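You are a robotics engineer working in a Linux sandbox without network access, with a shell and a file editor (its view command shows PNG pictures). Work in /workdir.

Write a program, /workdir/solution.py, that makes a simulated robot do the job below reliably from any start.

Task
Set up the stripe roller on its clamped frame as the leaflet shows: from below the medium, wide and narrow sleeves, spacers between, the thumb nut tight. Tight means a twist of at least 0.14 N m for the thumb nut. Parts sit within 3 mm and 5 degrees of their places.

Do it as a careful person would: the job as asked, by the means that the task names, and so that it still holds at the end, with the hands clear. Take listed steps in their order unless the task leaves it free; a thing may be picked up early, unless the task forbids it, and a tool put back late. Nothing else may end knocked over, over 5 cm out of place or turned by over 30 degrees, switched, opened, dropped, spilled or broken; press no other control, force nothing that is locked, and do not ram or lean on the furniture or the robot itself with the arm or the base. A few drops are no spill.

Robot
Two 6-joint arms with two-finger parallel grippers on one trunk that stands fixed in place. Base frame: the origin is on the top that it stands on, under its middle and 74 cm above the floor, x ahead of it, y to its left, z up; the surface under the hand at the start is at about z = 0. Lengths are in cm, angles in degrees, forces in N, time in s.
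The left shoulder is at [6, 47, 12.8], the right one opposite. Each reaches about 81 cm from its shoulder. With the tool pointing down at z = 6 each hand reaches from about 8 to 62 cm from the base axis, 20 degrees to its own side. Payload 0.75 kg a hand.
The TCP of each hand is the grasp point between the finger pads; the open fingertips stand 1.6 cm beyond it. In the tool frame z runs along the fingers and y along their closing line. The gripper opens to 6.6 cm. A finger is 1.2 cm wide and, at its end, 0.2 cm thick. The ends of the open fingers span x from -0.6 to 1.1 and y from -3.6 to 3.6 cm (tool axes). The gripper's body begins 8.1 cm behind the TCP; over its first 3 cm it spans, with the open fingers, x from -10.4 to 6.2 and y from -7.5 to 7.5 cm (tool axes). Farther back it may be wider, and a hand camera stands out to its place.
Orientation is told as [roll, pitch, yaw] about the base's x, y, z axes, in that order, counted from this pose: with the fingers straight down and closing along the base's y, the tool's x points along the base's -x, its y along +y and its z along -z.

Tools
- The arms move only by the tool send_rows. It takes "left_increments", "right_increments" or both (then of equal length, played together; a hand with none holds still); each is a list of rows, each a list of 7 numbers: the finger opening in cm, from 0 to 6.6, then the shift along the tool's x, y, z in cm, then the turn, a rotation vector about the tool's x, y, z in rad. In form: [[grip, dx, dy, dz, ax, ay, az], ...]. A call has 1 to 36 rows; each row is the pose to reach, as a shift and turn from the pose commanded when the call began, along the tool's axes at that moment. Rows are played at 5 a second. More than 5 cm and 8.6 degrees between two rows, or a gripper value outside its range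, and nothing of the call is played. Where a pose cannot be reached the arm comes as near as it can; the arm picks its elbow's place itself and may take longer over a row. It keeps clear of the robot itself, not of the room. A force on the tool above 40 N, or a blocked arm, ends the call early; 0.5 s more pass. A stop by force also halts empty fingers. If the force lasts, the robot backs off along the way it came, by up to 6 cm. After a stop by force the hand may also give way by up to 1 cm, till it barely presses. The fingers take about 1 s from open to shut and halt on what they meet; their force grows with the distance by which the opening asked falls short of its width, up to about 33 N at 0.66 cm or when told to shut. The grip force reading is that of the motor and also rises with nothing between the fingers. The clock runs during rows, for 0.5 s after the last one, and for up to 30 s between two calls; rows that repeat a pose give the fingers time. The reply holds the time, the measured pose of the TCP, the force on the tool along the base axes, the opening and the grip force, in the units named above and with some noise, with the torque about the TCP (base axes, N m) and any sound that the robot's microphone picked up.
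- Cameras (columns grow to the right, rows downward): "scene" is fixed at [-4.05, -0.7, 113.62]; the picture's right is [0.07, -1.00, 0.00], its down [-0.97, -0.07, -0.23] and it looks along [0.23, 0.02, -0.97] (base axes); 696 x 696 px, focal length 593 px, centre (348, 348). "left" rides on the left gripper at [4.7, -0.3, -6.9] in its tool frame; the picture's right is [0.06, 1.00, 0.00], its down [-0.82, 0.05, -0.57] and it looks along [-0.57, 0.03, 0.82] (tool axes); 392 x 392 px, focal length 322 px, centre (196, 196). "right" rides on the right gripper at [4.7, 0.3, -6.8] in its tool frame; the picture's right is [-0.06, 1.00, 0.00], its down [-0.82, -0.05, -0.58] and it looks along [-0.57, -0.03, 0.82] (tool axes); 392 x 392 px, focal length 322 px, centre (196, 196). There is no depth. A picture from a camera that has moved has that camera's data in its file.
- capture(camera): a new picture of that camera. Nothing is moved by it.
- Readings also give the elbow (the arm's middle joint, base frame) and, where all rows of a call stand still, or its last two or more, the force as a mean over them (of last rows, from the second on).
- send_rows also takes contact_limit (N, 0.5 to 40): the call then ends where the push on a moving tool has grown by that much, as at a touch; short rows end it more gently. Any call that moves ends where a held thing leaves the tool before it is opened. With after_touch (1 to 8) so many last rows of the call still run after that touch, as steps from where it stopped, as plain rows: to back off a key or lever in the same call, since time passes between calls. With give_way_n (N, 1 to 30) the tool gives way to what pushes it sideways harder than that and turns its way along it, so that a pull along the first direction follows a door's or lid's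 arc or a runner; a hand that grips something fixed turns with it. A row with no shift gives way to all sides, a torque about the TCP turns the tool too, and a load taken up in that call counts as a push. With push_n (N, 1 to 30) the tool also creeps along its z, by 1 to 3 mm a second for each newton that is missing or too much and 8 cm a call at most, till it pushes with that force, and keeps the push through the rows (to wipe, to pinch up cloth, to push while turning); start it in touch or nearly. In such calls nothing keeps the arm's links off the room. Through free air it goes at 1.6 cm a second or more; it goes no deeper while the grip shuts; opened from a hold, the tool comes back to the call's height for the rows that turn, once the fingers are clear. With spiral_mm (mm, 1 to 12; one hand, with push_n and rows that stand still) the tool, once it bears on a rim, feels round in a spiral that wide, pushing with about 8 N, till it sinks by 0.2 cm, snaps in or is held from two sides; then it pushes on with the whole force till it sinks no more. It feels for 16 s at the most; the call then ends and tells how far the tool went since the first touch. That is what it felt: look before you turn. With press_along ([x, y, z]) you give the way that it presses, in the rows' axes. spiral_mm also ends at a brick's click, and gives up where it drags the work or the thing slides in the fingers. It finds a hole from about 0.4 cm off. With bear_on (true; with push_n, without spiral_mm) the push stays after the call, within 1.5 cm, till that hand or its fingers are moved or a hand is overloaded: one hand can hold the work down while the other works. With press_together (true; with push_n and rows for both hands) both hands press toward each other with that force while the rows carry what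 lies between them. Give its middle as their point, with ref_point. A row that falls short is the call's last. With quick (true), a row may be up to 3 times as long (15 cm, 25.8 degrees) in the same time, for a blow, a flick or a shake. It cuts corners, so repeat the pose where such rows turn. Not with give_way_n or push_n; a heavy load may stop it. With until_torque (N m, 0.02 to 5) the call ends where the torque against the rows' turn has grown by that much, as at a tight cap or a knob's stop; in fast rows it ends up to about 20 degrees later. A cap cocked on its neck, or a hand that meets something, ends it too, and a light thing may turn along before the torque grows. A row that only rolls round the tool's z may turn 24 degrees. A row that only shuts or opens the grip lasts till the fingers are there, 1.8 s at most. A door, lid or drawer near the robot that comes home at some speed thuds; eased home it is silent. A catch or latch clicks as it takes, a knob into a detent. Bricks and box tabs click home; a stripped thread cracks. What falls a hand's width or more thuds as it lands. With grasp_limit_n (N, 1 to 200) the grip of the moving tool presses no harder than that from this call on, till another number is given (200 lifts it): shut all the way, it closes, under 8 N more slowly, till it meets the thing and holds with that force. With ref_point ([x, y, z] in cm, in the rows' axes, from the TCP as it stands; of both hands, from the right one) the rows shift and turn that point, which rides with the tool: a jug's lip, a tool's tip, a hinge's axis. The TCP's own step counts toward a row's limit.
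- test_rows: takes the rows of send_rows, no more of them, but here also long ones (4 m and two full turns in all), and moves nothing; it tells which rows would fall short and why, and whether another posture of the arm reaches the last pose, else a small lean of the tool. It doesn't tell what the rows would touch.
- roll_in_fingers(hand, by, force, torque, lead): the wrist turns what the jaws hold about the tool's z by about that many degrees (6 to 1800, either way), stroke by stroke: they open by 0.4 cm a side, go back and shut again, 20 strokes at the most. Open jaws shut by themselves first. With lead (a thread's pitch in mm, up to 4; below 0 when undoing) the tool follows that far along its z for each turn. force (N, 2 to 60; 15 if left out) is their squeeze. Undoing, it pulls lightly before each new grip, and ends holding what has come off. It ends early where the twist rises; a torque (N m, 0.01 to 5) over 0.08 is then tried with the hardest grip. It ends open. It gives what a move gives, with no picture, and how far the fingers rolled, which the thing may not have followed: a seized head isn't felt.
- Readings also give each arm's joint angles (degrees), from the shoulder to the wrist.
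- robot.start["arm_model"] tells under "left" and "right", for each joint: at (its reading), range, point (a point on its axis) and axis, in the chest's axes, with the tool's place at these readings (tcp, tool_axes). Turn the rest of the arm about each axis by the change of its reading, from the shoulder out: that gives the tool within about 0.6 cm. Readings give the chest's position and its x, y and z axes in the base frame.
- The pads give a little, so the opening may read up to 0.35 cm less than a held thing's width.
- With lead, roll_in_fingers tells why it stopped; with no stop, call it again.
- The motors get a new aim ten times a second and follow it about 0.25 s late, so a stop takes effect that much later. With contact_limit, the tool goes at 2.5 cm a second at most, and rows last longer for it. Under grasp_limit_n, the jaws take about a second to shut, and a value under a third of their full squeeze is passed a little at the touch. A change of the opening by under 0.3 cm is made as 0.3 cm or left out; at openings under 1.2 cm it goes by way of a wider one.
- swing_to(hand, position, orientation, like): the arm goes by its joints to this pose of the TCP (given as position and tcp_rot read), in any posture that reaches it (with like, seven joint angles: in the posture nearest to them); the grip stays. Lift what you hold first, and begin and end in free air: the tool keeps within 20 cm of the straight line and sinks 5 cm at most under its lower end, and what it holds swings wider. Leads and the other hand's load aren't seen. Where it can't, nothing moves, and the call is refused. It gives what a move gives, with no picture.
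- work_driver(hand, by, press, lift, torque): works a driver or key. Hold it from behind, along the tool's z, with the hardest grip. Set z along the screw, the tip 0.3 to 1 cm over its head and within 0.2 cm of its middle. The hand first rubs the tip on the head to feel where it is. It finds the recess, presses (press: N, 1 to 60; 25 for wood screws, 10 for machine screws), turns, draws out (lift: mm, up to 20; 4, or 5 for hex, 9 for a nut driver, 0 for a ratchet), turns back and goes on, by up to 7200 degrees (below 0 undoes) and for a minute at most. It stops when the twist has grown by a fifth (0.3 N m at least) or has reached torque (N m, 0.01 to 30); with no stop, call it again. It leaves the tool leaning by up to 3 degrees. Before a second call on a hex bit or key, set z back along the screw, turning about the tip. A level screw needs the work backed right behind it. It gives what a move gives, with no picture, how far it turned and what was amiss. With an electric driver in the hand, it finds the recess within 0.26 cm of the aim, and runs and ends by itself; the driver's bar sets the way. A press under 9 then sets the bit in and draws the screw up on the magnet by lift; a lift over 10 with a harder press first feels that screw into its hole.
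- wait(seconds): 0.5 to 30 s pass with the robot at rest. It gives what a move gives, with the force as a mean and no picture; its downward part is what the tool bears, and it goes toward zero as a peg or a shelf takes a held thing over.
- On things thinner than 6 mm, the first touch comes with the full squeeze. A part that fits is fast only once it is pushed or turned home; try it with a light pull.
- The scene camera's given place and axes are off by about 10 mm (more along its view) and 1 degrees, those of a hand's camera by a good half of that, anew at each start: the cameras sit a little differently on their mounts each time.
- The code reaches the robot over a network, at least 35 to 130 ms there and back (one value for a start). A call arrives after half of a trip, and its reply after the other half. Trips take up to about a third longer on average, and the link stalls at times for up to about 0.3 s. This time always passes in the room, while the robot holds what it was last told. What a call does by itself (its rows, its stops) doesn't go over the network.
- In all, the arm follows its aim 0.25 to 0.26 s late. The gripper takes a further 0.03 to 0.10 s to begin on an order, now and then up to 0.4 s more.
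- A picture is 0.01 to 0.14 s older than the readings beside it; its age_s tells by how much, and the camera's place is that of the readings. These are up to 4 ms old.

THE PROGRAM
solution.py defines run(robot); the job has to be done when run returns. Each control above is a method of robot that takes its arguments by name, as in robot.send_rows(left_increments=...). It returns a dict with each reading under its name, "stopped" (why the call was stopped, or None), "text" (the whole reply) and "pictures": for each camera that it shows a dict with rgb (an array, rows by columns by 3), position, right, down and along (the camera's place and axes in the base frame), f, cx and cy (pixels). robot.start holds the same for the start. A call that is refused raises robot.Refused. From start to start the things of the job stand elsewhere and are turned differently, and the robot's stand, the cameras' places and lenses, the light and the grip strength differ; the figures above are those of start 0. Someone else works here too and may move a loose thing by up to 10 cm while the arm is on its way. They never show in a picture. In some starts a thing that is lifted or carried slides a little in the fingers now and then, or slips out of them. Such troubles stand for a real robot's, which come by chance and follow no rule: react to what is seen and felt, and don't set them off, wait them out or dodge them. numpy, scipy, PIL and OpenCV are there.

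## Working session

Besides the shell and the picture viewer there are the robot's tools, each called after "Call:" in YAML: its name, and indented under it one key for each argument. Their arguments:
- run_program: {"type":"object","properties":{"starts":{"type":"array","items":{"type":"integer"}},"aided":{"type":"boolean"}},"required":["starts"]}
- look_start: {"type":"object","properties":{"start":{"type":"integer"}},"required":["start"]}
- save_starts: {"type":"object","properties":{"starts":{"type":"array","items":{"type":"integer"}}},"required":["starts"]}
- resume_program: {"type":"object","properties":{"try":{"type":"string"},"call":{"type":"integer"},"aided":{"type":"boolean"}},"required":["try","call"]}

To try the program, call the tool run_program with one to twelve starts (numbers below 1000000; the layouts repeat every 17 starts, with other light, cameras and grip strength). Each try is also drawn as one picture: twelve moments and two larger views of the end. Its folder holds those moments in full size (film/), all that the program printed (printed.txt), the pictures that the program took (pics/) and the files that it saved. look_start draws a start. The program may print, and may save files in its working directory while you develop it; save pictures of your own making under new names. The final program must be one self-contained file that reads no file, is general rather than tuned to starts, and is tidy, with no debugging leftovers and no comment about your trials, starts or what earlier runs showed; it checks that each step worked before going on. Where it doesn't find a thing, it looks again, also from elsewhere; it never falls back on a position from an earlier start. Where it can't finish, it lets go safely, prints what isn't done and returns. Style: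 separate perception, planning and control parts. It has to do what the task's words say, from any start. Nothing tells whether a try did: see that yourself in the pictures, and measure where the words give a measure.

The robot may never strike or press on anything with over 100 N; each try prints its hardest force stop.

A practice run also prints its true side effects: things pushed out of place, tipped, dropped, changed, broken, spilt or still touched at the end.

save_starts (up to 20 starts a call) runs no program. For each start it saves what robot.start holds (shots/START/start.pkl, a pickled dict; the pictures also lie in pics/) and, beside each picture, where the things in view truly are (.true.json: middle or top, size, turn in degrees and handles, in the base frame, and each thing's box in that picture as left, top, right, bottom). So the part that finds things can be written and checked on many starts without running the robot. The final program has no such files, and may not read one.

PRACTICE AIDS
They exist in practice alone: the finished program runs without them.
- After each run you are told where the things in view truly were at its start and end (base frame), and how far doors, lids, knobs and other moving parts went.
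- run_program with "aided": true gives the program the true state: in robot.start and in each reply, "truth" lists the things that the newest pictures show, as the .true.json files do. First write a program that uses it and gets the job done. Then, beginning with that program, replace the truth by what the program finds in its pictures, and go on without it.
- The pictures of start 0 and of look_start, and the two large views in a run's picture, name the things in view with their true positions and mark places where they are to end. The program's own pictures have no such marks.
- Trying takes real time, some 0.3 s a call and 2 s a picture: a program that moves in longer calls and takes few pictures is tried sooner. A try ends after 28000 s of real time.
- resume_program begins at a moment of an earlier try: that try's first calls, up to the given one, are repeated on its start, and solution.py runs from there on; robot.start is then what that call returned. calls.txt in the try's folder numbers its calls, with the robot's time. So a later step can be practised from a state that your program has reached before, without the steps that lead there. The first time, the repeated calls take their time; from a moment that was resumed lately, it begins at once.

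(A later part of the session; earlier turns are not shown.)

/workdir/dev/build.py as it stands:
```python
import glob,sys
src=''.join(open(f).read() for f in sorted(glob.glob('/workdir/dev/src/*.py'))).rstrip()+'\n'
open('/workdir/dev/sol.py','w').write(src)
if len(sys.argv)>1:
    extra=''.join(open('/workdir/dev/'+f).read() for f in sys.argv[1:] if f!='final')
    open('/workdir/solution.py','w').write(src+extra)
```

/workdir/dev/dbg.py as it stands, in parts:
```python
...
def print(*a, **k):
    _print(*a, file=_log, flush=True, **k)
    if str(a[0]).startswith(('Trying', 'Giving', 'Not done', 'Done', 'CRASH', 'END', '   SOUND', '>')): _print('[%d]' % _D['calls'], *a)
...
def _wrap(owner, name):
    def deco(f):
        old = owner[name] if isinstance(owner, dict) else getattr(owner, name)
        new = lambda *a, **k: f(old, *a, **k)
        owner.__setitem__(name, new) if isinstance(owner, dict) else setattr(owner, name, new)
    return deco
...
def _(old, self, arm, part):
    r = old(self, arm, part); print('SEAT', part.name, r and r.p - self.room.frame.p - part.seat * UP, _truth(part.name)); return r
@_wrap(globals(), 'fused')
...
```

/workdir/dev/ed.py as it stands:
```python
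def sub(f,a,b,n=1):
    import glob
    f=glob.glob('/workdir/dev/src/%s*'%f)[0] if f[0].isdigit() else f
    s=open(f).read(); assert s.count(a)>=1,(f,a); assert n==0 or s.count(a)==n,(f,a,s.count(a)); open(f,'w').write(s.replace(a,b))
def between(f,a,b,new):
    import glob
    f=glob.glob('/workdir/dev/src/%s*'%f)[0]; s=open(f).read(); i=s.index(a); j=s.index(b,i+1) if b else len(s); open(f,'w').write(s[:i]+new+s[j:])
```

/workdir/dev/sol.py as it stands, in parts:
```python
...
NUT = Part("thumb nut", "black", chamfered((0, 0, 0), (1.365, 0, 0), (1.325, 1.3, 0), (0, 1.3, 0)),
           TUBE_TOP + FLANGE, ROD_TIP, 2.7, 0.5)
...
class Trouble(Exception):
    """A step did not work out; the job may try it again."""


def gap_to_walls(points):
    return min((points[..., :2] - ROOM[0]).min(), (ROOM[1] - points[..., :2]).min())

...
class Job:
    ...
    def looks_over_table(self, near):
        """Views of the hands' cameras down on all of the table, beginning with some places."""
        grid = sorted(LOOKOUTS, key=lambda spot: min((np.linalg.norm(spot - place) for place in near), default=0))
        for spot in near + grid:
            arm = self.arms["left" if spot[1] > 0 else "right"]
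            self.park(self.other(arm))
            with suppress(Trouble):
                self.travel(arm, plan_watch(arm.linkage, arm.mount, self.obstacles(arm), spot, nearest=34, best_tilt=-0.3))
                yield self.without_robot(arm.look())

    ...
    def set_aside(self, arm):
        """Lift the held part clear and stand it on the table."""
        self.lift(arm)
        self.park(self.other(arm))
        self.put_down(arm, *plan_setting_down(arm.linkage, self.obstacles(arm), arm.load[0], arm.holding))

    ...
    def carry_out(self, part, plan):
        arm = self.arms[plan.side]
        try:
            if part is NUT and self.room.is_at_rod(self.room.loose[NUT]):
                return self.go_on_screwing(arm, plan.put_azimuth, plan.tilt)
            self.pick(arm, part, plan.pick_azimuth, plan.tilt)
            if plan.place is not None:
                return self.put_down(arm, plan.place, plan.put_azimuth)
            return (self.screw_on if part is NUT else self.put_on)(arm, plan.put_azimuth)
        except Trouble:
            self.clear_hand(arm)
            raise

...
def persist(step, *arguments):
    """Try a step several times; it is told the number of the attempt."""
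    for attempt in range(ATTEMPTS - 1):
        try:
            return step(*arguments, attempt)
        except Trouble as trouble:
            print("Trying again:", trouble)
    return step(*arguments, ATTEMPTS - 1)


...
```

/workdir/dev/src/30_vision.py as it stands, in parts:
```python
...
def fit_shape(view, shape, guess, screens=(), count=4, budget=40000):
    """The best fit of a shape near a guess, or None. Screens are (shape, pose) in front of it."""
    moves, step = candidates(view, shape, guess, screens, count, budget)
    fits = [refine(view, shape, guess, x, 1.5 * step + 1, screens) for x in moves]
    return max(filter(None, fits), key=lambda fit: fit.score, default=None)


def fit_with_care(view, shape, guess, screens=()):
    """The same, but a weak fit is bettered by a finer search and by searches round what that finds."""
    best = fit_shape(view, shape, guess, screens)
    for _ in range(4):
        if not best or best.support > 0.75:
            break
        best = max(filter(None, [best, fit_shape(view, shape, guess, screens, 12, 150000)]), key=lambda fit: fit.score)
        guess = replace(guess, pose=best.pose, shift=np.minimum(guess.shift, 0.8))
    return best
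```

```bash
cd /workdir/dev; cat > e.py <<'EOF'
from ed import *
between('30','def fit_with_care',None,'''def fit_with_care(view, shape, guess, screens=()):
    """The same, but a weak fit is bettered by a finer search and by searches round what that finds."""
    best = fit_shape(view, shape, guess, screens)
    for count in range(4):
        if not best or best.support > 0.75:
            break
        fit = fit_shape(view, shape, guess, screens, 12, 150000)
        if fit and fit.score > best.score + 0.02:
            best = fit
        elif count or np.max(guess.shift) < 0.8:
            break
        guess = replace(guess, pose=best.pose, shift=np.minimum(guess.shift, 0.8))
    return best

''')
sub('50','''    """A step did not work out; the job may try it again."""
''','''    """A step did not work out; the job may try it again."""


SETBACKS = (Trouble, ValueError, IndexError, cv2.error)     # the others come of pictures that show nothing to fit
''')
sub('70','''            return (self.screw_on if part is NUT else self.put_on)(arm, plan.put_azimuth)
        except Trouble:''','''            return (self.screw_on if part is NUT else self.put_on)(arm, plan.put_azimuth)
        except SETBACKS:''')
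sub('70','except Trouble as trouble:','except SETBACKS as trouble:',2)
sub('70','''                with suppress(Trouble):
                    return self.set_aside(arm)''','''                with suppress(*SETBACKS):
                    return self.set_aside(arm)''')
EOF
python3 e.py; sed -i "s/    r = old(self, arm, part); print('SEAT'/    r = old(self, arm, part); print('SEAT'/" dbg.py; cat >> dbg.py <<'EOF'
@_wrap(globals(), 'persist')
def _(old, step, *a):
    def st(*b):
        try: return step(*b)
        except Exception as e:
            if not isinstance(e, Trouble): print('CRASH caught', _tb.format_exc())
            raise
    return old(st, *a)
EOF
python3 build.py dbg.py; python3 lint.py
```

```text
unused top []
unused methods []
unknown attrs {'__dict__'}
long [834, 1318, 1550, 1715] lines 2182
```

Call:
run_program:
  starts: [17,18,19,20,21,22,23,24,25,26,27,28]
  aided: true

```text
start 17: the program ran to its end; ended at 164 s after 99 calls; force stops 0; side effects: sr core is still touched; picture: runs/027_start17/film.png
truly, at the start (base frame, cm): grey end cap middle [40.5, -6.0, 1.1], turned -124.0 degrees; orange end cap middle [39.2, -27.5, 1.1], turned -131.0 degrees; core tube middle [14.9, -20.5, 6.0], turned -80.0 degrees; medium roller sleeve middle [21.6, 13.5, 1.3], turned -122.0 degrees; blue spacer middle [22.4, -22.5, 1.2], turned 130.0 degrees; wide roller sleeve middle [33.5, 20.6, 2.1], turned 56.0 degrees; green spacer middle [19.4, -30.0, 0.7], turned -73.0 degrees; narrow roller sleeve middle [30.0, 32.1, 0.7], turned -69.0 degrees; thumb nut middle [35.5, 10.9, 0.8], turned 143.0 degrees; leaflet middle [51.8, 21.4, 13.3], turned -85.0 degrees
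truly, at the end (base frame, cm): grey end cap middle [30.5, -2.0, 5.3], turned -83.0 degrees; orange end cap middle [39.2, -27.5, 1.1], turned -131.0 degrees; core tube middle [30.7, -2.0, 27.9], turned -62.0 degrees; medium roller sleeve middle [21.6, 13.5, 1.3], turned -122.0 degrees; blue spacer middle [22.4, -22.5, 1.2], turned 130.0 degrees; wide roller sleeve middle [33.5, 20.6, 2.1], turned 56.0 degrees; green spacer middle [19.4, -30.0, 0.7], turned -73.0 degrees; narrow roller sleeve middle [30.0, 32.1, 0.7], turned -69.0 degrees; thumb nut middle [35.5, 10.9, 0.8], turned 143.0 degrees; leaflet middle [51.8, 21.4, 13.3], turned -85.0 degrees
es from 4 to 5 positional arguments but 7 were given

[99] CRASH Traceback (most recent call last):
  File "solution.py", line 2308, in _
    try: old(robot)
         ~~~^^^^^^^
  File "solution.py", line 2200, in <lambda>
    new = lambda *a, **k: f(old, *a, **k)
                          ~^^^^^^^^^^^^^^
  File "solution.py", line 2302, in _
    if robot.start['time_s'] < 0.5: return old(robot)
                                           ~~~^^^^^^^
  File "solution.py", line 2175, in run
    job.run()
    ~~~~~~~^^
  File "solution.py", line 2159, in run
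    persist(self.fit, part, [])
    ~~~~~~~^^^^^^^^^^^^^^^^^^^^
  File "solution.py", line 2200, in <lambda>
    new = lambda *a, **k: f(old, *a, **k)
                          ~^^^^^^^^^^^^^^
  File "solution.py", line 2319, in _
    return old(st, *a)
  File "solution.py", line 2166, in persist
    return step(*arguments, attempt)
  File "solution.py", line 2315, in st
    try: return step(*b)
                ~~~~^^^^
  File "solution.py", line 2150, in fit
    self.carry_out(part, plan)
    ~~~~~~~~~~~~~~^^^^^^^^^^^^
  File "solution.py", line 2132, in carry_out
    return (self.screw_on if part is NUT else self.put_on)(arm, plan.put_azimuth)
           ~~~~~~~~~~~~~~~~~~~~~~~~~~~~~~~~~~~~~~~~~~~~~~~^^^^^^^^^^^^^^^^^^^^^^^
  File "solution.py", line 2200, in <lambda>
    new = lambda *a, **k: f(old, *a, **k)
                          ~^^^^^^^^^^^^^^
  File "solution.py", line 2299, in _
    _save(self); return old(self, *a, **k)
                        ~~~^^^^^^^^^^^^^^^
  File "solution.py", line 2200, in <lambda>
    new = lambda *a, **k: f(old, *a, **k)
                          ~^^^^^^^^^^^^^^
  File "solution.py", line 2279, in _
    r = old(self, *a, **k)
  File "solution.py", line 1986, in put_on
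    self.bring_over(arm, azimuth)
    ~~~~~~~~~~~~~~~^^^^^^^^^^^^^^
  File "solution.py", line 1963, in bring_over
    self.sight_frame(self.other(arm), self.other(arm).look(), 0.7)
    ~~~~~~~~~~~~~~~~^^^^^^^^^^^^^^^^^^^^^^^^^^^^^^^^^^^^^^^^^^^^^^
  File "solution.py", line 1725, in sight_frame
    fit = fit_with_care(view, roller_shape(self.room.fitted), guess, screens)
  File "solution.py", line 646, in fit_with_care
    fit = fit_shape(view, shape, guess, screens, 12, 150000)
  File "solution.py", line 2200, in <lambda>
    new = lambda *a, **k: f(old, *a, **k)
                          ~^^^^^^^^^^^^^^
TypeError: _() takes from 4 to 5 positional arguments but 7 were given

[99] END calls 99 real 149

start 18: the program ran to its end; ended at 62 s after 28 calls; force stops 0; side effects: sr cap low is still touched; picture: runs/027_start18/film.png
truly, at the start (base frame, cm): grey end cap middle [12.7, 7.0, 1.1], turned 139.0 degrees; orange end cap middle [19.2, -8.8, 1.1], turned -143.0 degrees; core tube middle [41.4, -28.5, 6.0], turned -50.0 degrees; medium roller sleeve middle [15.4, 21.2, 1.3], turned -85.0 degrees; blue spacer middle [19.9, -21.7, 1.2], turned -16.0 degrees; green spacer middle [21.4, -37.8, 0.7], turned -17.0 degrees; narrow roller sleeve middle [30.7, 38.1, 0.7], turned -64.0 degrees; thumb nut middle [32.5, 10.8, 0.8], turned -135.0 degrees; red tester pot middle [22.5, 70.0, 1.5], turned -85.0 degrees; leaflet middle [51.8, 19.6, 13.3], turned -82.0 degrees
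truly, at the end (base frame, cm): grey end cap middle [29.9, -2.5, 22.4], turned -175.0 degrees; orange end cap middle [19.2, -8.8, 1.1], turned -143.0 degrees; core tube middle [41.4, -28.5, 6.0], turned -50.0 degrees; medium roller sleeve middle [15.4, 21.2, 1.3], turned -85.0 degrees; blue spacer middle [19.9, -21.7, 1.2], turned -16.0 degrees; wide roller sleeve middle [31.9, 22.2, 2.1], turned 97.0 degrees; green spacer middle [21.4, -37.8, 0.7], turned -17.0 degrees; narrow roller sleeve middle [30.7, 38.1, 0.7], turned -64.0 degrees; thumb nut middle [32.5, 10.8, 0.8], turned -135.0 degrees; leaflet middle [51.8, 19.6, 13.3], turned -82.0 degrees
kes from 4 to 5 positional arguments but 7 were given

[28] CRASH Traceback (most recent call last):
  File "solution.py", line 2308, in _
    try: old(robot)
         ~~~^^^^^^^
  File "solution.py", line 2200, in <lambda>
    new = lambda *a, **k: f(old, *a, **k)
                          ~^^^^^^^^^^^^^^
  File "solution.py", line 2302, in _
    if robot.start['time_s'] < 0.5: return old(robot)
                                           ~~~^^^^^^^
  File "solution.py", line 2175, in run
    job.run()
    ~~~~~~~^^
  File "solution.py", line 2159, in run
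    persist(self.fit, part, [])
    ~~~~~~~^^^^^^^^^^^^^^^^^^^^
  File "solution.py", line 2200, in <lambda>
    new = lambda *a, **k: f(old, *a, **k)
                          ~^^^^^^^^^^^^^^
  File "solution.py", line 2319, in _
    return old(st, *a)
  File "solution.py", line 2166, in persist
    return step(*arguments, attempt)
  File "solution.py", line 2315, in st
    try: return step(*b)
                ~~~~^^^^
  File "solution.py", line 2150, in fit
    self.carry_out(part, plan)
    ~~~~~~~~~~~~~~^^^^^^^^^^^^
  File "solution.py", line 2132, in carry_out
    return (self.screw_on if part is NUT else self.put_on)(arm, plan.put_azimuth)
           ~~~~~~~~~~~~~~~~~~~~~~~~~~~~~~~~~~~~~~~~~~~~~~~^^^^^^^^^^^^^^^^^^^^^^^
  File "solution.py", line 2200, in <lambda>
    new = lambda *a, **k: f(old, *a, **k)
                          ~^^^^^^^^^^^^^^
  File "solution.py", line 2299, in _
    _save(self); return old(self, *a, **k)
                        ~~~^^^^^^^^^^^^^^^
  File "solution.py", line 2200, in <lambda>
    new = lambda *a, **k: f(old, *a, **k)
                          ~^^^^^^^^^^^^^^
  File "solution.py", line 2279, in _
    r = old(self, *a, **k)
  File "solution.py", line 1986, in put_on
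    self.bring_over(arm, azimuth)
    ~~~~~~~~~~~~~~~^^^^^^^^^^^^^^
  File "solution.py", line 1963, in bring_over
    self.sight_frame(self.other(arm), self.other(arm).look(), 0.7)
    ~~~~~~~~~~~~~~~~^^^^^^^^^^^^^^^^^^^^^^^^^^^^^^^^^^^^^^^^^^^^^^
  File "solution.py", line 1725, in sight_frame
    fit = fit_with_care(view, roller_shape(self.room.fitted), guess, screens)
  File "solution.py", line 646, in fit_with_care
    fit = fit_shape(view, shape, guess, screens, 12, 150000)
  File "solution.py", line 2200, in <lambda>
    new = lambda *a, **k: f(old, *a, **k)
                          ~^^^^^^^^^^^^^^
TypeError: _() takes from 4 to 5 positional arguments but 7 were given

[28] END calls 28 real 80

start 19: the program ran to its end; ended at 82 s after 57 calls; force stops 0; side effects: none; picture: runs/027_start19/film.png
truly, at the start (base frame, cm): grey end cap middle [31.6, 30.6, 1.1], turned 178.0 degrees; orange end cap middle [47.3, -13.5, 1.1], turned 17.0 degrees; core tube middle [27.0, -32.1, 6.0], turned -84.0 degrees; medium roller sleeve middle [25.2, 20.9, 1.3], turned 91.0 degrees; blue spacer middle [18.1, -12.6, 1.2], turned 151.0 degrees; wide roller sleeve middle [28.5, 11.2, 2.1], turned 171.0 degrees; green spacer middle [39.3, -41.4, 0.7], turned 25.0 degrees; narrow roller sleeve middle [36.3, 42.2, 0.7], turned 55.0 degrees; thumb nut middle [27.5, 1.8, 0.8], turned -63.0 degrees; leaflet middle [52.8, 23.6, 13.3], turned -91.0 degrees; red tester pot middle [27.5, 70.0, 1.5], turned -85.0 degrees
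truly, at the end (base frame, cm): grey end cap middle [35.5, -2.0, 5.3], turned -178.0 degrees; orange end cap middle [47.3, -13.5, 1.1], turned 17.0 degrees; medium roller sleeve middle [25.2, 20.9, 1.3], turned 91.0 degrees; blue spacer middle [18.1, -12.6, 1.2], turned 151.0 degrees; wide roller sleeve middle [28.5, 11.2, 2.1], turned 171.0 degrees; green spacer middle [39.3, -41.4, 0.7], turned 25.0 degrees; narrow roller sleeve middle [36.3, 42.2, 0.7], turned 55.0 degrees; thumb nut middle [27.5, 1.8, 0.8], turned -63.0 degrees; leaflet middle [52.8, 23.6, 13.3], turned -91.0 degrees
f robot.start['time_s'] < 0.5: return old(robot)
                                           ~~~^^^^^^^
  File "solution.py", line 2175, in run
    job.run()
    ~~~~~~~^^
  File "solution.py", line 2159, in run
    persist(self.fit, part, [])
    ~~~~~~~^^^^^^^^^^^^^^^^^^^^
  File "solution.py", line 2200, in <lambda>
    new = lambda *a, **k: f(old, *a, **k)
                          ~^^^^^^^^^^^^^^
  File "solution.py", line 2319, in _
    return old(st, *a)
  File "solution.py", line 2166, in persist
    return step(*arguments, attempt)
  File "solution.py", line 2315, in st
    try: return step(*b)
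                ~~~~^^^^
  File "solution.py", line 2150, in fit
    self.carry_out(part, plan)
    ~~~~~~~~~~~~~~^^^^^^^^^^^^
  File "solution.py", line 2132, in carry_out
    return (self.screw_on if part is NUT else self.put_on)(arm, plan.put_azimuth)
           ~~~~~~~~~~~~~~~~~~~~~~~~~~~~~~~~~~~~~~~~~~~~~~~^^^^^^^^^^^^^^^^^^^^^^^
  File "solution.py", line 2200, in <lambda>
    new = lambda *a, **k: f(old, *a, **k)
                          ~^^^^^^^^^^^^^^
  File "solution.py", line 2299, in _
    _save(self); return old(self, *a, **k)
                        ~~~^^^^^^^^^^^^^^^
  File "solution.py", line 2200, in <lambda>
    new = lambda *a, **k: f(old, *a, **k)
                          ~^^^^^^^^^^^^^^
  File "solution.py", line 2279, in _
    r = old(self, *a, **k)
  File "solution.py", line 1992, in put_on
    self.check_seat(arm, part)
    ~~~~~~~~~~~~~~~^^^^^^^^^^^
  File "solution.py", line 1999, in check_seat
    pose = self.sight_on_rod(arm, part)
  File "solution.py", line 2200, in <lambda>
    new = lambda *a, **k: f(old, *a, **k)
                          ~^^^^^^^^^^^^^^
  File "solution.py", line 2262, in _
    r = old(self, arm, part); print('SEAT', part.name, r and r.p - self.room.frame.p - part.seat * UP, _truth(part.name)); return r
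  File "solution.py", line 1734, in sight_on_rod
    frame = self.sight_frame(arm, view, 0.6, [(part_shape(part), arm.frame.shifted(part.seat * UP))])
  File "solution.py", line 1725, in sight_frame
    fit = fit_with_care(view, roller_shape(self.room.fitted), guess, screens)
  File "solution.py", line 646, in fit_with_care
    fit = fit_shape(view, shape, guess, screens, 12, 150000)
  File "solution.py", line 2200, in <lambda>
    new = lambda *a, **k: f(old, *a, **k)
                          ~^^^^^^^^^^^^^^
TypeError: _() takes from 4 to 5 positional arguments but 7 were given

[57] END calls 57 real 105

start 20: the program ran to its end; ended at 25 s after 13 calls; force stops 0; side effects: none; picture: runs/027_start20/film.png
truly, at the start (base frame, cm): grey end cap middle [27.5, 7.0, 1.1], turned 141.0 degrees; orange end cap middle [13.1, 2.0, 1.1], turned 167.0 degrees; core tube middle [16.2, -16.5, 6.0], turned 148.0 degrees; medium roller sleeve middle [15.3, 10.2, 1.3], turned -88.0 degrees; blue spacer middle [23.4, -9.7, 1.2], turned -27.0 degrees; wide roller sleeve middle [35.7, 20.6, 2.1], turned -179.0 degrees; green spacer middle [31.6, -30.8, 0.7], turned -45.0 degrees; narrow roller sleeve middle [17.5, 23.3, 0.7], turned -136.0 degrees; thumb nut middle [28.1, 13.9, 0.8], turned 44.0 degrees; leaflet middle [53.2, 12.6, 13.3], turned -97.0 degrees; right window middle [76.2, 55.3, 53.7], turned to 0.0 degrees (shut 0.0, open 40.0)
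truly, at the end (base frame, cm): grey end cap middle [27.5, 7.0, 1.1], turned 141.0 degrees; orange end cap middle [13.1, 2.0, 1.1], turned 167.0 degrees; core tube middle [16.2, -16.5, 6.0], turned 148.0 degrees; medium roller sleeve middle [15.3, 10.2, 1.3], turned -88.0 degrees; blue spacer middle [23.4, -9.7, 1.2], turned -27.0 degrees; wide roller sleeve middle [35.7, 20.6, 2.1], turned -179.0 degrees; green spacer middle [31.6, -30.8, 0.7], turned -45.0 degrees; narrow roller sleeve middle [17.5, 23.3, 0.7], turned -136.0 degrees; thumb nut middle [28.1, 13.9, 0.8], turned 44.0 degrees; leaflet middle [53.2, 12.6, 13.3], turned -97.0 degrees
truly, parts that move: right window turns from 0 (shut) to 40 (open) degrees: 0 at the start, 0 to 0 on the way, 0 at the end
                ~~~~^^^^
  File "solution.py", line 2200, in <lambda>
    new = lambda *a, **k: f(old, *a, **k)
                          ~^^^^^^^^^^^^^^
  File "solution.py", line 2279, in _
    r = old(self, *a, **k)
  File "solution.py", line 1755, in get_ready
    self.sight_frame(arm, arm.look(), 1.8)
    ~~~~~~~~~~~~~~~~^^^^^^^^^^^^^^^^^^^^^^
  File "solution.py", line 1725, in sight_frame
    fit = fit_with_care(view, roller_shape(self.room.fitted), guess, screens)
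  File "solution.py", line 646, in fit_with_care
    fit = fit_shape(view, shape, guess, screens, 12, 150000)
  File "solution.py", line 2200, in <lambda>
    new = lambda *a, **k: f(old, *a, **k)
                          ~^^^^^^^^^^^^^^
TypeError: _() takes from 4 to 5 positional arguments but 7 were given

[13] CRASH Traceback (most recent call last):
  File "solution.py", line 2308, in _
    try: old(robot)
         ~~~^^^^^^^
  File "solution.py", line 2200, in <lambda>
    new = lambda *a, **k: f(old, *a, **k)
                          ~^^^^^^^^^^^^^^
  File "solution.py", line 2302, in _
    if robot.start['time_s'] < 0.5: return old(robot)
                                           ~~~^^^^^^^
  File "solution.py", line 2175, in run
    job.run()
    ~~~~~~~^^
  File "solution.py", line 2157, in run
    persist(self.get_ready)
    ~~~~~~~^^^^^^^^^^^^^^^^
  File "solution.py", line 2200, in <lambda>
    new = lambda *a, **k: f(old, *a, **k)
                          ~^^^^^^^^^^^^^^
  File "solution.py", line 2319, in _
    return old(st, *a)
  File "solution.py", line 2166, in persist
    return step(*arguments, attempt)
  File "solution.py", line 2315, in st
    try: return step(*b)
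                ~~~~^^^^
  File "solution.py", line 2200, in <lambda>
    new = lambda *a, **k: f(old, *a, **k)
                          ~^^^^^^^^^^^^^^
  File "solution.py", line 2279, in _
    r = old(self, *a, **k)
  File "solution.py", line 1755, in get_ready
    self.sight_frame(arm, arm.look(), 1.8)
    ~~~~~~~~~~~~~~~~^^^^^^^^^^^^^^^^^^^^^^
  File "solution.py", line 1725, in sight_frame
    fit = fit_with_care(view, roller_shape(self.room.fitted), guess, screens)
  File "solution.py", line 646, in fit_with_care
    fit = fit_shape(view, shape, guess, screens, 12, 150000)
  File "solution.py", line 2200, in <lambda>
    new = lambda *a, **k: f(old, *a, **k)
                          ~^^^^^^^^^^^^^^
TypeError: _() takes from 4 to 5 positional arguments but 7 were given

[13] END calls 13 real 52

start 21: the program ran to its end; ended at 209 s after 118 calls; force stops 0; side effects: sr medium is still touched; picture: runs/027_start21/film.png
truly, at the start (base frame, cm): grey end cap middle [36.5, -15.6, 1.1], turned -7.0 degrees; orange end cap middle [5.9, -10.9, 1.1], turned 98.0 degrees; core tube middle [19.0, -35.8, 6.0], turned -124.0 degrees; medium roller sleeve middle [10.2, 14.1, 1.3], turned -117.0 degrees; blue spacer middle [15.8, -5.8, 1.2], turned -78.0 degrees; wide roller sleeve middle [21.4, 12.1, 2.1], turned -111.0 degrees; green spacer middle [18.6, -16.6, 0.7], turned 127.0 degrees; narrow roller sleeve middle [21.7, 32.4, 0.7], turned 13.0 degrees; thumb nut middle [33.1, 0.5, 0.8], turned -67.0 degrees; leaflet middle [47.0, 21.1, 13.3], turned -90.0 degrees; right window middle [71.2, 55.3, 53.7], turned to 0.0 degrees (shut 0.0, open 40.0)
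truly, at the end (base frame, cm): grey end cap middle [25.5, -2.0, 5.3], turned -58.0 degrees; orange end cap middle [5.9, -10.9, 1.1], turned 98.0 degrees; core tube middle [25.5, -2.1, 11.1], turned 161.0 degrees; medium roller sleeve middle [25.1, -2.5, 23.3], turned -135.0 degrees; blue spacer middle [15.8, -5.8, 1.2], turned -78.0 degrees; wide roller sleeve middle [21.4, 12.1, 2.1], turned -111.0 degrees; green spacer middle [18.6, -16.6, 0.7], turned 127.0 degrees; narrow roller sleeve middle [21.7, 32.4, 0.7], turned 13.0 degrees; thumb nut middle [33.1, 0.5, 0.8], turned -67.0 degrees; leaflet middle [47.0, 21.1, 13.3], turned -90.0 degrees
truly, parts that move: right window turns from 0 (shut) to 40 (open) degrees: 0 at the start, 0 to 0 on the way, 0 at the end
from 4 to 5 positional arguments but 7 were given

[118] CRASH Traceback (most recent call last):
  File "solution.py", line 2308, in _
    try: old(robot)
         ~~~^^^^^^^
  File "solution.py", line 2200, in <lambda>
    new = lambda *a, **k: f(old, *a, **k)
                          ~^^^^^^^^^^^^^^
  File "solution.py", line 2302, in _
    if robot.start['time_s'] < 0.5: return old(robot)
                                           ~~~^^^^^^^
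  File "solution.py", line 2175, in run
    job.run()
    ~~~~~~~^^
  File "solution.py", line 2159, in run
    persist(self.fit, part, [])
    ~~~~~~~^^^^^^^^^^^^^^^^^^^^
  File "solution.py", line 2200, in <lambda>
    new = lambda *a, **k: f(old, *a, **k)
                          ~^^^^^^^^^^^^^^
  File "solution.py", line 2319, in _
    return old(st, *a)
  File "solution.py", line 2166, in persist
    return step(*arguments, attempt)
  File "solution.py", line 2315, in st
    try: return step(*b)
                ~~~~^^^^
  File "solution.py", line 2150, in fit
    self.carry_out(part, plan)
    ~~~~~~~~~~~~~~^^^^^^^^^^^^
  File "solution.py", line 2132, in carry_out
    return (self.screw_on if part is NUT else self.put_on)(arm, plan.put_azimuth)
           ~~~~~~~~~~~~~~~~~~~~~~~~~~~~~~~~~~~~~~~~~~~~~~~^^^^^^^^^^^^^^^^^^^^^^^
  File "solution.py", line 2200, in <lambda>
    new = lambda *a, **k: f(old, *a, **k)
                          ~^^^^^^^^^^^^^^
  File "solution.py", line 2299, in _
    _save(self); return old(self, *a, **k)
                        ~~~^^^^^^^^^^^^^^^
  File "solution.py", line 2200, in <lambda>
    new = lambda *a, **k: f(old, *a, **k)
                          ~^^^^^^^^^^^^^^
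  File "solution.py", line 2279, in _
    r = old(self, *a, **k)
  File "solution.py", line 1986, in put_on
    self.bring_over(arm, azimuth)
    ~~~~~~~~~~~~~~~^^^^^^^^^^^^^^
  File "solution.py", line 1963, in bring_over
    self.sight_frame(self.other(arm), self.other(arm).look(), 0.7)
    ~~~~~~~~~~~~~~~~^^^^^^^^^^^^^^^^^^^^^^^^^^^^^^^^^^^^^^^^^^^^^^
  File "solution.py", line 1725, in sight_frame
    fit = fit_with_care(view, roller_shape(self.room.fitted), guess, screens)
  File "solution.py", line 646, in fit_with_care
    fit = fit_shape(view, shape, guess, screens, 12, 150000)
  File "solution.py", line 2200, in <lambda>
    new = lambda *a, **k: f(old, *a, **k)
                          ~^^^^^^^^^^^^^^
TypeError: _() takes from 4 to 5 positional arguments but 7 were given

[118] END calls 118 real 203

start 22: the program ran to its end; ended at 16 s after 8 calls; force stops 0; side effects: none; picture: runs/027_start22/film.png
truly, at the start (base frame, cm): grey end cap middle [16.9, 8.2, 1.1], turned 59.0 degrees; orange end cap middle [11.9, -0.1, 1.1], turned -61.0 degrees; core tube middle [36.0, -23.7, 6.0], turned 80.0 degrees; medium roller sleeve middle [14.7, 16.6, 1.3], turned -78.0 degrees; blue spacer middle [11.1, -8.0, 1.2], turned 72.0 degrees; wide roller sleeve middle [28.5, 22.1, 2.1], turned -95.0 degrees; green spacer middle [22.0, -26.2, 0.7], turned 117.0 degrees; narrow roller sleeve middle [18.7, 32.4, 0.7], turned -171.0 degrees; thumb nut middle [27.3, 6.1, 0.8], turned 154.0 degrees; leaflet middle [43.3, 12.9, 13.3], turned -91.0 degrees; right window middle [71.2, 55.3, 53.7], turned to 0.0 degrees (shut 0.0, open 40.0)
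truly, at the end (base frame, cm): grey end cap middle [16.9, 8.2, 1.1], turned 59.0 degrees; orange end cap middle [11.9, -0.1, 1.1], turned -61.0 degrees; core tube middle [36.0, -23.7, 6.0], turned 80.0 degrees; medium roller sleeve middle [14.7, 16.6, 1.3], turned -78.0 degrees; blue spacer middle [11.1, -8.0, 1.2], turned 72.0 degrees; green spacer middle [22.0, -26.2, 0.7], turned 117.0 degrees; narrow roller sleeve middle [18.7, 32.4, 0.7], turned -171.0 degrees; thumb nut middle [27.3, 6.1, 0.8], turned 154.0 degrees; leaflet middle [43.3, 12.9, 13.3], turned -91.0 degrees
truly, parts that move: right window turns from 0 (shut) to 40 (open) degrees: 0 at the start, 0 to 0 on the way, 0 at the end
b)
                ~~~~^^^^
  File "solution.py", line 2200, in <lambda>
    new = lambda *a, **k: f(old, *a, **k)
                          ~^^^^^^^^^^^^^^
  File "solution.py", line 2279, in _
    r = old(self, *a, **k)
  File "solution.py", line 1755, in get_ready
    self.sight_frame(arm, arm.look(), 1.8)
    ~~~~~~~~~~~~~~~~^^^^^^^^^^^^^^^^^^^^^^
  File "solution.py", line 1725, in sight_frame
    fit = fit_with_care(view, roller_shape(self.room.fitted), guess, screens)
  File "solution.py", line 646, in fit_with_care
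    fit = fit_shape(view, shape, guess, screens, 12, 150000)
  File "solution.py", line 2200, in <lambda>
    new = lambda *a, **k: f(old, *a, **k)
                          ~^^^^^^^^^^^^^^
TypeError: _() takes from 4 to 5 positional arguments but 7 were given

[8] CRASH Traceback (most recent call last):
  File "solution.py", line 2308, in _
    try: old(robot)
         ~~~^^^^^^^
  File "solution.py", line 2200, in <lambda>
    new = lambda *a, **k: f(old, *a, **k)
                          ~^^^^^^^^^^^^^^
  File "solution.py", line 2302, in _
    if robot.start['time_s'] < 0.5: return old(robot)
                                           ~~~^^^^^^^
  File "solution.py", line 2175, in run
    job.run()
    ~~~~~~~^^
  File "solution.py", line 2157, in run
    persist(self.get_ready)
    ~~~~~~~^^^^^^^^^^^^^^^^
  File "solution.py", line 2200, in <lambda>
    new = lambda *a, **k: f(old, *a, **k)
                          ~^^^^^^^^^^^^^^
  File "solution.py", line 2319, in _
    return old(st, *a)
  File "solution.py", line 2166, in persist
    return step(*arguments, attempt)
  File "solution.py", line 2315, in st
    try: return step(*b)
                ~~~~^^^^
  File "solution.py", line 2200, in <lambda>
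    new = lambda *a, **k: f(old, *a, **k)
                          ~^^^^^^^^^^^^^^
  File "solution.py", line 2279, in _
    r = old(self, *a, **k)
  File "solution.py", line 1755, in get_ready
    self.sight_frame(arm, arm.look(), 1.8)
    ~~~~~~~~~~~~~~~~^^^^^^^^^^^^^^^^^^^^^^
  File "solution.py", line 1725, in sight_frame
    fit = fit_with_care(view, roller_shape(self.room.fitted), guess, screens)
  File "solution.py", line 646, in fit_with_care
    fit = fit_shape(view, shape, guess, screens, 12, 150000)
  File "solution.py", line 2200, in <lambda>
    new = lambda *a, **k: f(old, *a, **k)
                          ~^^^^^^^^^^^^^^
TypeError: _() takes from 4 to 5 positional arguments but 7 were given

[8] END calls 8 real 37

start 23: the program ran to its end; ended at 60 s after 27 calls; force stops 0; side effects: sr cap low is still touched; picture: runs/027_start23/film.png
truly, at the start (base frame, cm): grey end cap middle [16.8, 28.6, 1.1], turned -28.0 degrees; orange end cap middle [25.6, 7.7, 1.1], turned -18.0 degrees; core tube middle [42.0, -14.8, 6.0], turned 162.0 degrees; medium roller sleeve middle [16.7, 17.7, 1.3], turned 13.0 degrees; blue spacer middle [26.7, -6.5, 1.2], turned 105.0 degrees; wide roller sleeve middle [37.5, 22.3, 2.1], turned 16.0 degrees; green spacer middle [20.5, -36.3, 0.7], turned -44.0 degrees; narrow roller sleeve middle [29.1, 37.8, 0.7], turned -145.0 degrees; thumb nut middle [33.5, 4.1, 0.8], turned -16.0 degrees; red tester pot middle [27.5, 70.0, 1.5], turned -85.0 degrees; leaflet middle [55.1, 13.7, 13.3], turned -85.0 degrees
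truly, at the end (base frame, cm): grey end cap middle [34.4, -2.7, 22.2], turned -104.0 degrees; orange end cap middle [25.6, 7.7, 1.1], turned -18.0 degrees; core tube middle [42.0, -14.8, 6.0], turned 162.0 degrees; medium roller sleeve middle [16.7, 17.7, 1.3], turned 13.0 degrees; blue spacer middle [26.7, -6.5, 1.2], turned 105.0 degrees; wide roller sleeve middle [37.5, 22.3, 2.1], turned 16.0 degrees; green spacer middle [20.5, -36.3, 0.7], turned -44.0 degrees; thumb nut middle [33.5, 4.1, 0.8], turned -16.0 degrees; leaflet middle [55.1, 13.7, 13.3], turned -85.0 degrees
kes from 4 to 5 positional arguments but 7 were given

[27] CRASH Traceback (most recent call last):
  File "solution.py", line 2308, in _
    try: old(robot)
         ~~~^^^^^^^
  File "solution.py", line 2200, in <lambda>
    new = lambda *a, **k: f(old, *a, **k)
                          ~^^^^^^^^^^^^^^
  File "solution.py", line 2302, in _
    if robot.start['time_s'] < 0.5: return old(robot)
                                           ~~~^^^^^^^
  File "solution.py", line 2175, in run
    job.run()
    ~~~~~~~^^
  File "solution.py", line 2159, in run
    persist(self.fit, part, [])
    ~~~~~~~^^^^^^^^^^^^^^^^^^^^
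  File "solution.py", line 2200, in <lambda>
    new = lambda *a, **k: f(old, *a, **k)
                          ~^^^^^^^^^^^^^^
  File "solution.py", line 2319, in _
    return old(st, *a)
  File "solution.py", line 2166, in persist
    return step(*arguments, attempt)
  File "solution.py", line 2315, in st
    try: return step(*b)
                ~~~~^^^^
  File "solution.py", line 2150, in fit
    self.carry_out(part, plan)
    ~~~~~~~~~~~~~~^^^^^^^^^^^^
  File "solution.py", line 2132, in carry_out
    return (self.screw_on if part is NUT else self.put_on)(arm, plan.put_azimuth)
           ~~~~~~~~~~~~~~~~~~~~~~~~~~~~~~~~~~~~~~~~~~~~~~~^^^^^^^^^^^^^^^^^^^^^^^
  File "solution.py", line 2200, in <lambda>
    new = lambda *a, **k: f(old, *a, **k)
                          ~^^^^^^^^^^^^^^
  File "solution.py", line 2299, in _
    _save(self); return old(self, *a, **k)
                        ~~~^^^^^^^^^^^^^^^
  File "solution.py", line 2200, in <lambda>
    new = lambda *a, **k: f(old, *a, **k)
                          ~^^^^^^^^^^^^^^
  File "solution.py", line 2279, in _
    r = old(self, *a, **k)
  File "solution.py", line 1986, in put_on
    self.bring_over(arm, azimuth)
    ~~~~~~~~~~~~~~~^^^^^^^^^^^^^^
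  File "solution.py", line 1963, in bring_over
    self.sight_frame(self.other(arm), self.other(arm).look(), 0.7)
    ~~~~~~~~~~~~~~~~^^^^^^^^^^^^^^^^^^^^^^^^^^^^^^^^^^^^^^^^^^^^^^
  File "solution.py", line 1725, in sight_frame
    fit = fit_with_care(view, roller_shape(self.room.fitted), guess, screens)
  File "solution.py", line 646, in fit_with_care
    fit = fit_shape(view, shape, guess, screens, 12, 150000)
  File "solution.py", line 2200, in <lambda>
    new = lambda *a, **k: f(old, *a, **k)
                          ~^^^^^^^^^^^^^^
TypeError: _() takes from 4 to 5 positional arguments but 7 were given

[27] END calls 27 real 79

start 24: the program ran to its end; ended at 18 s after 8 calls; force stops 0; side effects: none; picture: runs/027_start24/film.png
truly, at the start (base frame, cm): grey end cap middle [11.8, -14.8, 1.1], turned 8.0 degrees; orange end cap middle [47.7, -13.0, 1.1], turned 51.0 degrees; core tube middle [10.9, -31.6, 6.0], turned 26.0 degrees; medium roller sleeve middle [26.9, 18.8, 1.3], turned 160.0 degrees; blue spacer middle [21.1, -28.7, 1.2], turned -125.0 degrees; wide roller sleeve middle [31.1, 8.0, 2.1], turned -59.0 degrees; green spacer middle [22.1, -45.9, 0.7], turned 128.0 degrees; narrow roller sleeve middle [27.6, 32.4, 0.7], turned -43.0 degrees; thumb nut middle [39.1, 5.2, 0.8], turned -95.0 degrees; leaflet middle [57.1, 16.6, 13.3], turned -81.0 degrees
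truly, at the end (base frame, cm): grey end cap middle [11.8, -14.8, 1.1], turned 8.0 degrees; orange end cap middle [47.7, -13.0, 1.1], turned 51.0 degrees; core tube middle [10.9, -31.6, 6.0], turned 26.0 degrees; medium roller sleeve middle [26.9, 18.8, 1.3], turned 160.0 degrees; blue spacer middle [21.1, -28.7, 1.2], turned -125.0 degrees; wide roller sleeve middle [31.1, 8.0, 2.1], turned -59.0 degrees; green spacer middle [22.1, -45.9, 0.7], turned 128.0 degrees; narrow roller sleeve middle [27.6, 32.4, 0.7], turned -43.0 degrees; thumb nut middle [39.1, 5.2, 0.8], turned -95.0 degrees; leaflet middle [57.1, 16.6, 13.3], turned -81.0 degrees
b)
                ~~~~^^^^
  File "solution.py", line 2200, in <lambda>
    new = lambda *a, **k: f(old, *a, **k)
                          ~^^^^^^^^^^^^^^
  File "solution.py", line 2279, in _
    r = old(self, *a, **k)
  File "solution.py", line 1755, in get_ready
    self.sight_frame(arm, arm.look(), 1.8)
    ~~~~~~~~~~~~~~~~^^^^^^^^^^^^^^^^^^^^^^
  File "solution.py", line 1725, in sight_frame
    fit = fit_with_care(view, roller_shape(self.room.fitted), guess, screens)
  File "solution.py", line 646, in fit_with_care
    fit = fit_shape(view, shape, guess, screens, 12, 150000)
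  File "solution.py", line 2200, in <lambda>
    new = lambda *a, **k: f(old, *a, **k)
                          ~^^^^^^^^^^^^^^
TypeError: _() takes from 4 to 5 positional arguments but 7 were given

[8] CRASH Traceback (most recent call last):
  File "solution.py", line 2308, in _
    try: old(robot)
         ~~~^^^^^^^
  File "solution.py", line 2200, in <lambda>
    new = lambda *a, **k: f(old, *a, **k)
                          ~^^^^^^^^^^^^^^
  File "solution.py", line 2302, in _
    if robot.start['time_s'] < 0.5: return old(robot)
                                           ~~~^^^^^^^
  File "solution.py", line 2175, in run
    job.run()
    ~~~~~~~^^
  File "solution.py", line 2157, in run
    persist(self.get_ready)
    ~~~~~~~^^^^^^^^^^^^^^^^
  File "solution.py", line 2200, in <lambda>
    new = lambda *a, **k: f(old, *a, **k)
                          ~^^^^^^^^^^^^^^
  File "solution.py", line 2319, in _
    return old(st, *a)
  File "solution.py", line 2166, in persist
    return step(*arguments, attempt)
  File "solution.py", line 2315, in st
    try: return step(*b)
                ~~~~^^^^
  File "solution.py", line 2200, in <lambda>
    new = lambda *a, **k: f(old, *a, **k)
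                          ~^^^^^^^^^^^^^^
  File "solution.py", line 2279, in _
    r = old(self, *a, **k)
  File "solution.py", line 1755, in get_ready
    self.sight_frame(arm, arm.look(), 1.8)
    ~~~~~~~~~~~~~~~~^^^^^^^^^^^^^^^^^^^^^^
  File "solution.py", line 1725, in sight_frame
    fit = fit_with_care(view, roller_shape(self.room.fitted), guess, screens)
  File "solution.py", line 646, in fit_with_care
    fit = fit_shape(view, shape, guess, screens, 12, 150000)
  File "solution.py", line 2200, in <lambda>
    new = lambda *a, **k: f(old, *a, **k)
                          ~^^^^^^^^^^^^^^
TypeError: _() takes from 4 to 5 positional arguments but 7 were given

[8] END calls 8 real 39

start 25: the program ran to its end; ended at 18 s after 8 calls; force stops 0; side effects: none; picture: runs/027_start25/film.png
truly, at the start (base frame, cm): grey end cap middle [13.0, 0.8, 1.1], turned 101.0 degrees; orange end cap middle [41.8, -30.0, 1.1], turned -53.0 degrees; core tube middle [36.6, -1.0, 6.0], turned 70.0 degrees; medium roller sleeve middle [31.9, 22.3, 1.3], turned -77.0 degrees; blue spacer middle [23.4, -24.3, 1.2], turned 146.0 degrees; wide roller sleeve middle [22.8, 12.3, 2.1], turned -60.0 degrees; green spacer middle [11.9, -31.3, 0.7], turned 127.0 degrees; narrow roller sleeve middle [19.7, 32.8, 0.7], turned 139.0 degrees; thumb nut middle [31.1, 13.7, 0.8], turned -141.0 degrees; leaflet middle [50.9, 28.5, 13.3], turned -97.0 degrees; red tester pot middle [22.5, 70.0, 1.5], turned -85.0 degrees
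truly, at the end (base frame, cm): grey end cap middle [13.0, 0.8, 1.1], turned 101.0 degrees; orange end cap middle [41.8, -30.0, 1.1], turned -53.0 degrees; core tube middle [36.6, -1.0, 6.0], turned 70.0 degrees; medium roller sleeve middle [31.9, 22.3, 1.3], turned -77.0 degrees; blue spacer middle [23.4, -24.3, 1.2], turned 146.0 degrees; wide roller sleeve middle [22.8, 12.3, 2.1], turned -60.0 degrees; green spacer middle [11.9, -31.3, 0.7], turned 127.0 degrees; narrow roller sleeve middle [19.7, 32.8, 0.7], turned 139.0 degrees; leaflet middle [50.9, 28.5, 13.3], turned -97.0 degrees
b)
                ~~~~^^^^
  File "solution.py", line 2200, in <lambda>
    new = lambda *a, **k: f(old, *a, **k)
                          ~^^^^^^^^^^^^^^
  File "solution.py", line 2279, in _
    r = old(self, *a, **k)
  File "solution.py", line 1755, in get_ready
    self.sight_frame(arm, arm.look(), 1.8)
    ~~~~~~~~~~~~~~~~^^^^^^^^^^^^^^^^^^^^^^
  File "solution.py", line 1725, in sight_frame
    fit = fit_with_care(view, roller_shape(self.room.fitted), guess, screens)
  File "solution.py", line 646, in fit_with_care
    fit = fit_shape(view, shape, guess, screens, 12, 150000)
  File "solution.py", line 2200, in <lambda>
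    new = lambda *a, **k: f(old, *a, **k)
                          ~^^^^^^^^^^^^^^
TypeError: _() takes from 4 to 5 positional arguments but 7 were given

[8] CRASH Traceback (most recent call last):
  File "solution.py", line 2308, in _
    try: old(robot)
         ~~~^^^^^^^
  File "solution.py", line 2200, in <lambda>
    new = lambda *a, **k: f(old, *a, **k)
                          ~^^^^^^^^^^^^^^
  File "solution.py", line 2302, in _
    if robot.start['time_s'] < 0.5: return old(robot)
                                           ~~~^^^^^^^
  File "solution.py", line 2175, in run
    job.run()
    ~~~~~~~^^
  File "solution.py", line 2157, in run
    persist(self.get_ready)
    ~~~~~~~^^^^^^^^^^^^^^^^
  File "solution.py", line 2200, in <lambda>
    new = lambda *a, **k: f(old, *a, **k)
                          ~^^^^^^^^^^^^^^
  File "solution.py", line 2319, in _
    return old(st, *a)
  File "solution.py", line 2166, in persist
    return step(*arguments, attempt)
  File "solution.py", line 2315, in st
    try: return step(*b)
                ~~~~^^^^
  File "solution.py", line 2200, in <lambda>
    new = lambda *a, **k: f(old, *a, **k)
                          ~^^^^^^^^^^^^^^
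  File "solution.py", line 2279, in _
    r = old(self, *a, **k)
  File "solution.py", line 1755, in get_ready
    self.sight_frame(arm, arm.look(), 1.8)
    ~~~~~~~~~~~~~~~~^^^^^^^^^^^^^^^^^^^^^^
  File "solution.py", line 1725, in sight_frame
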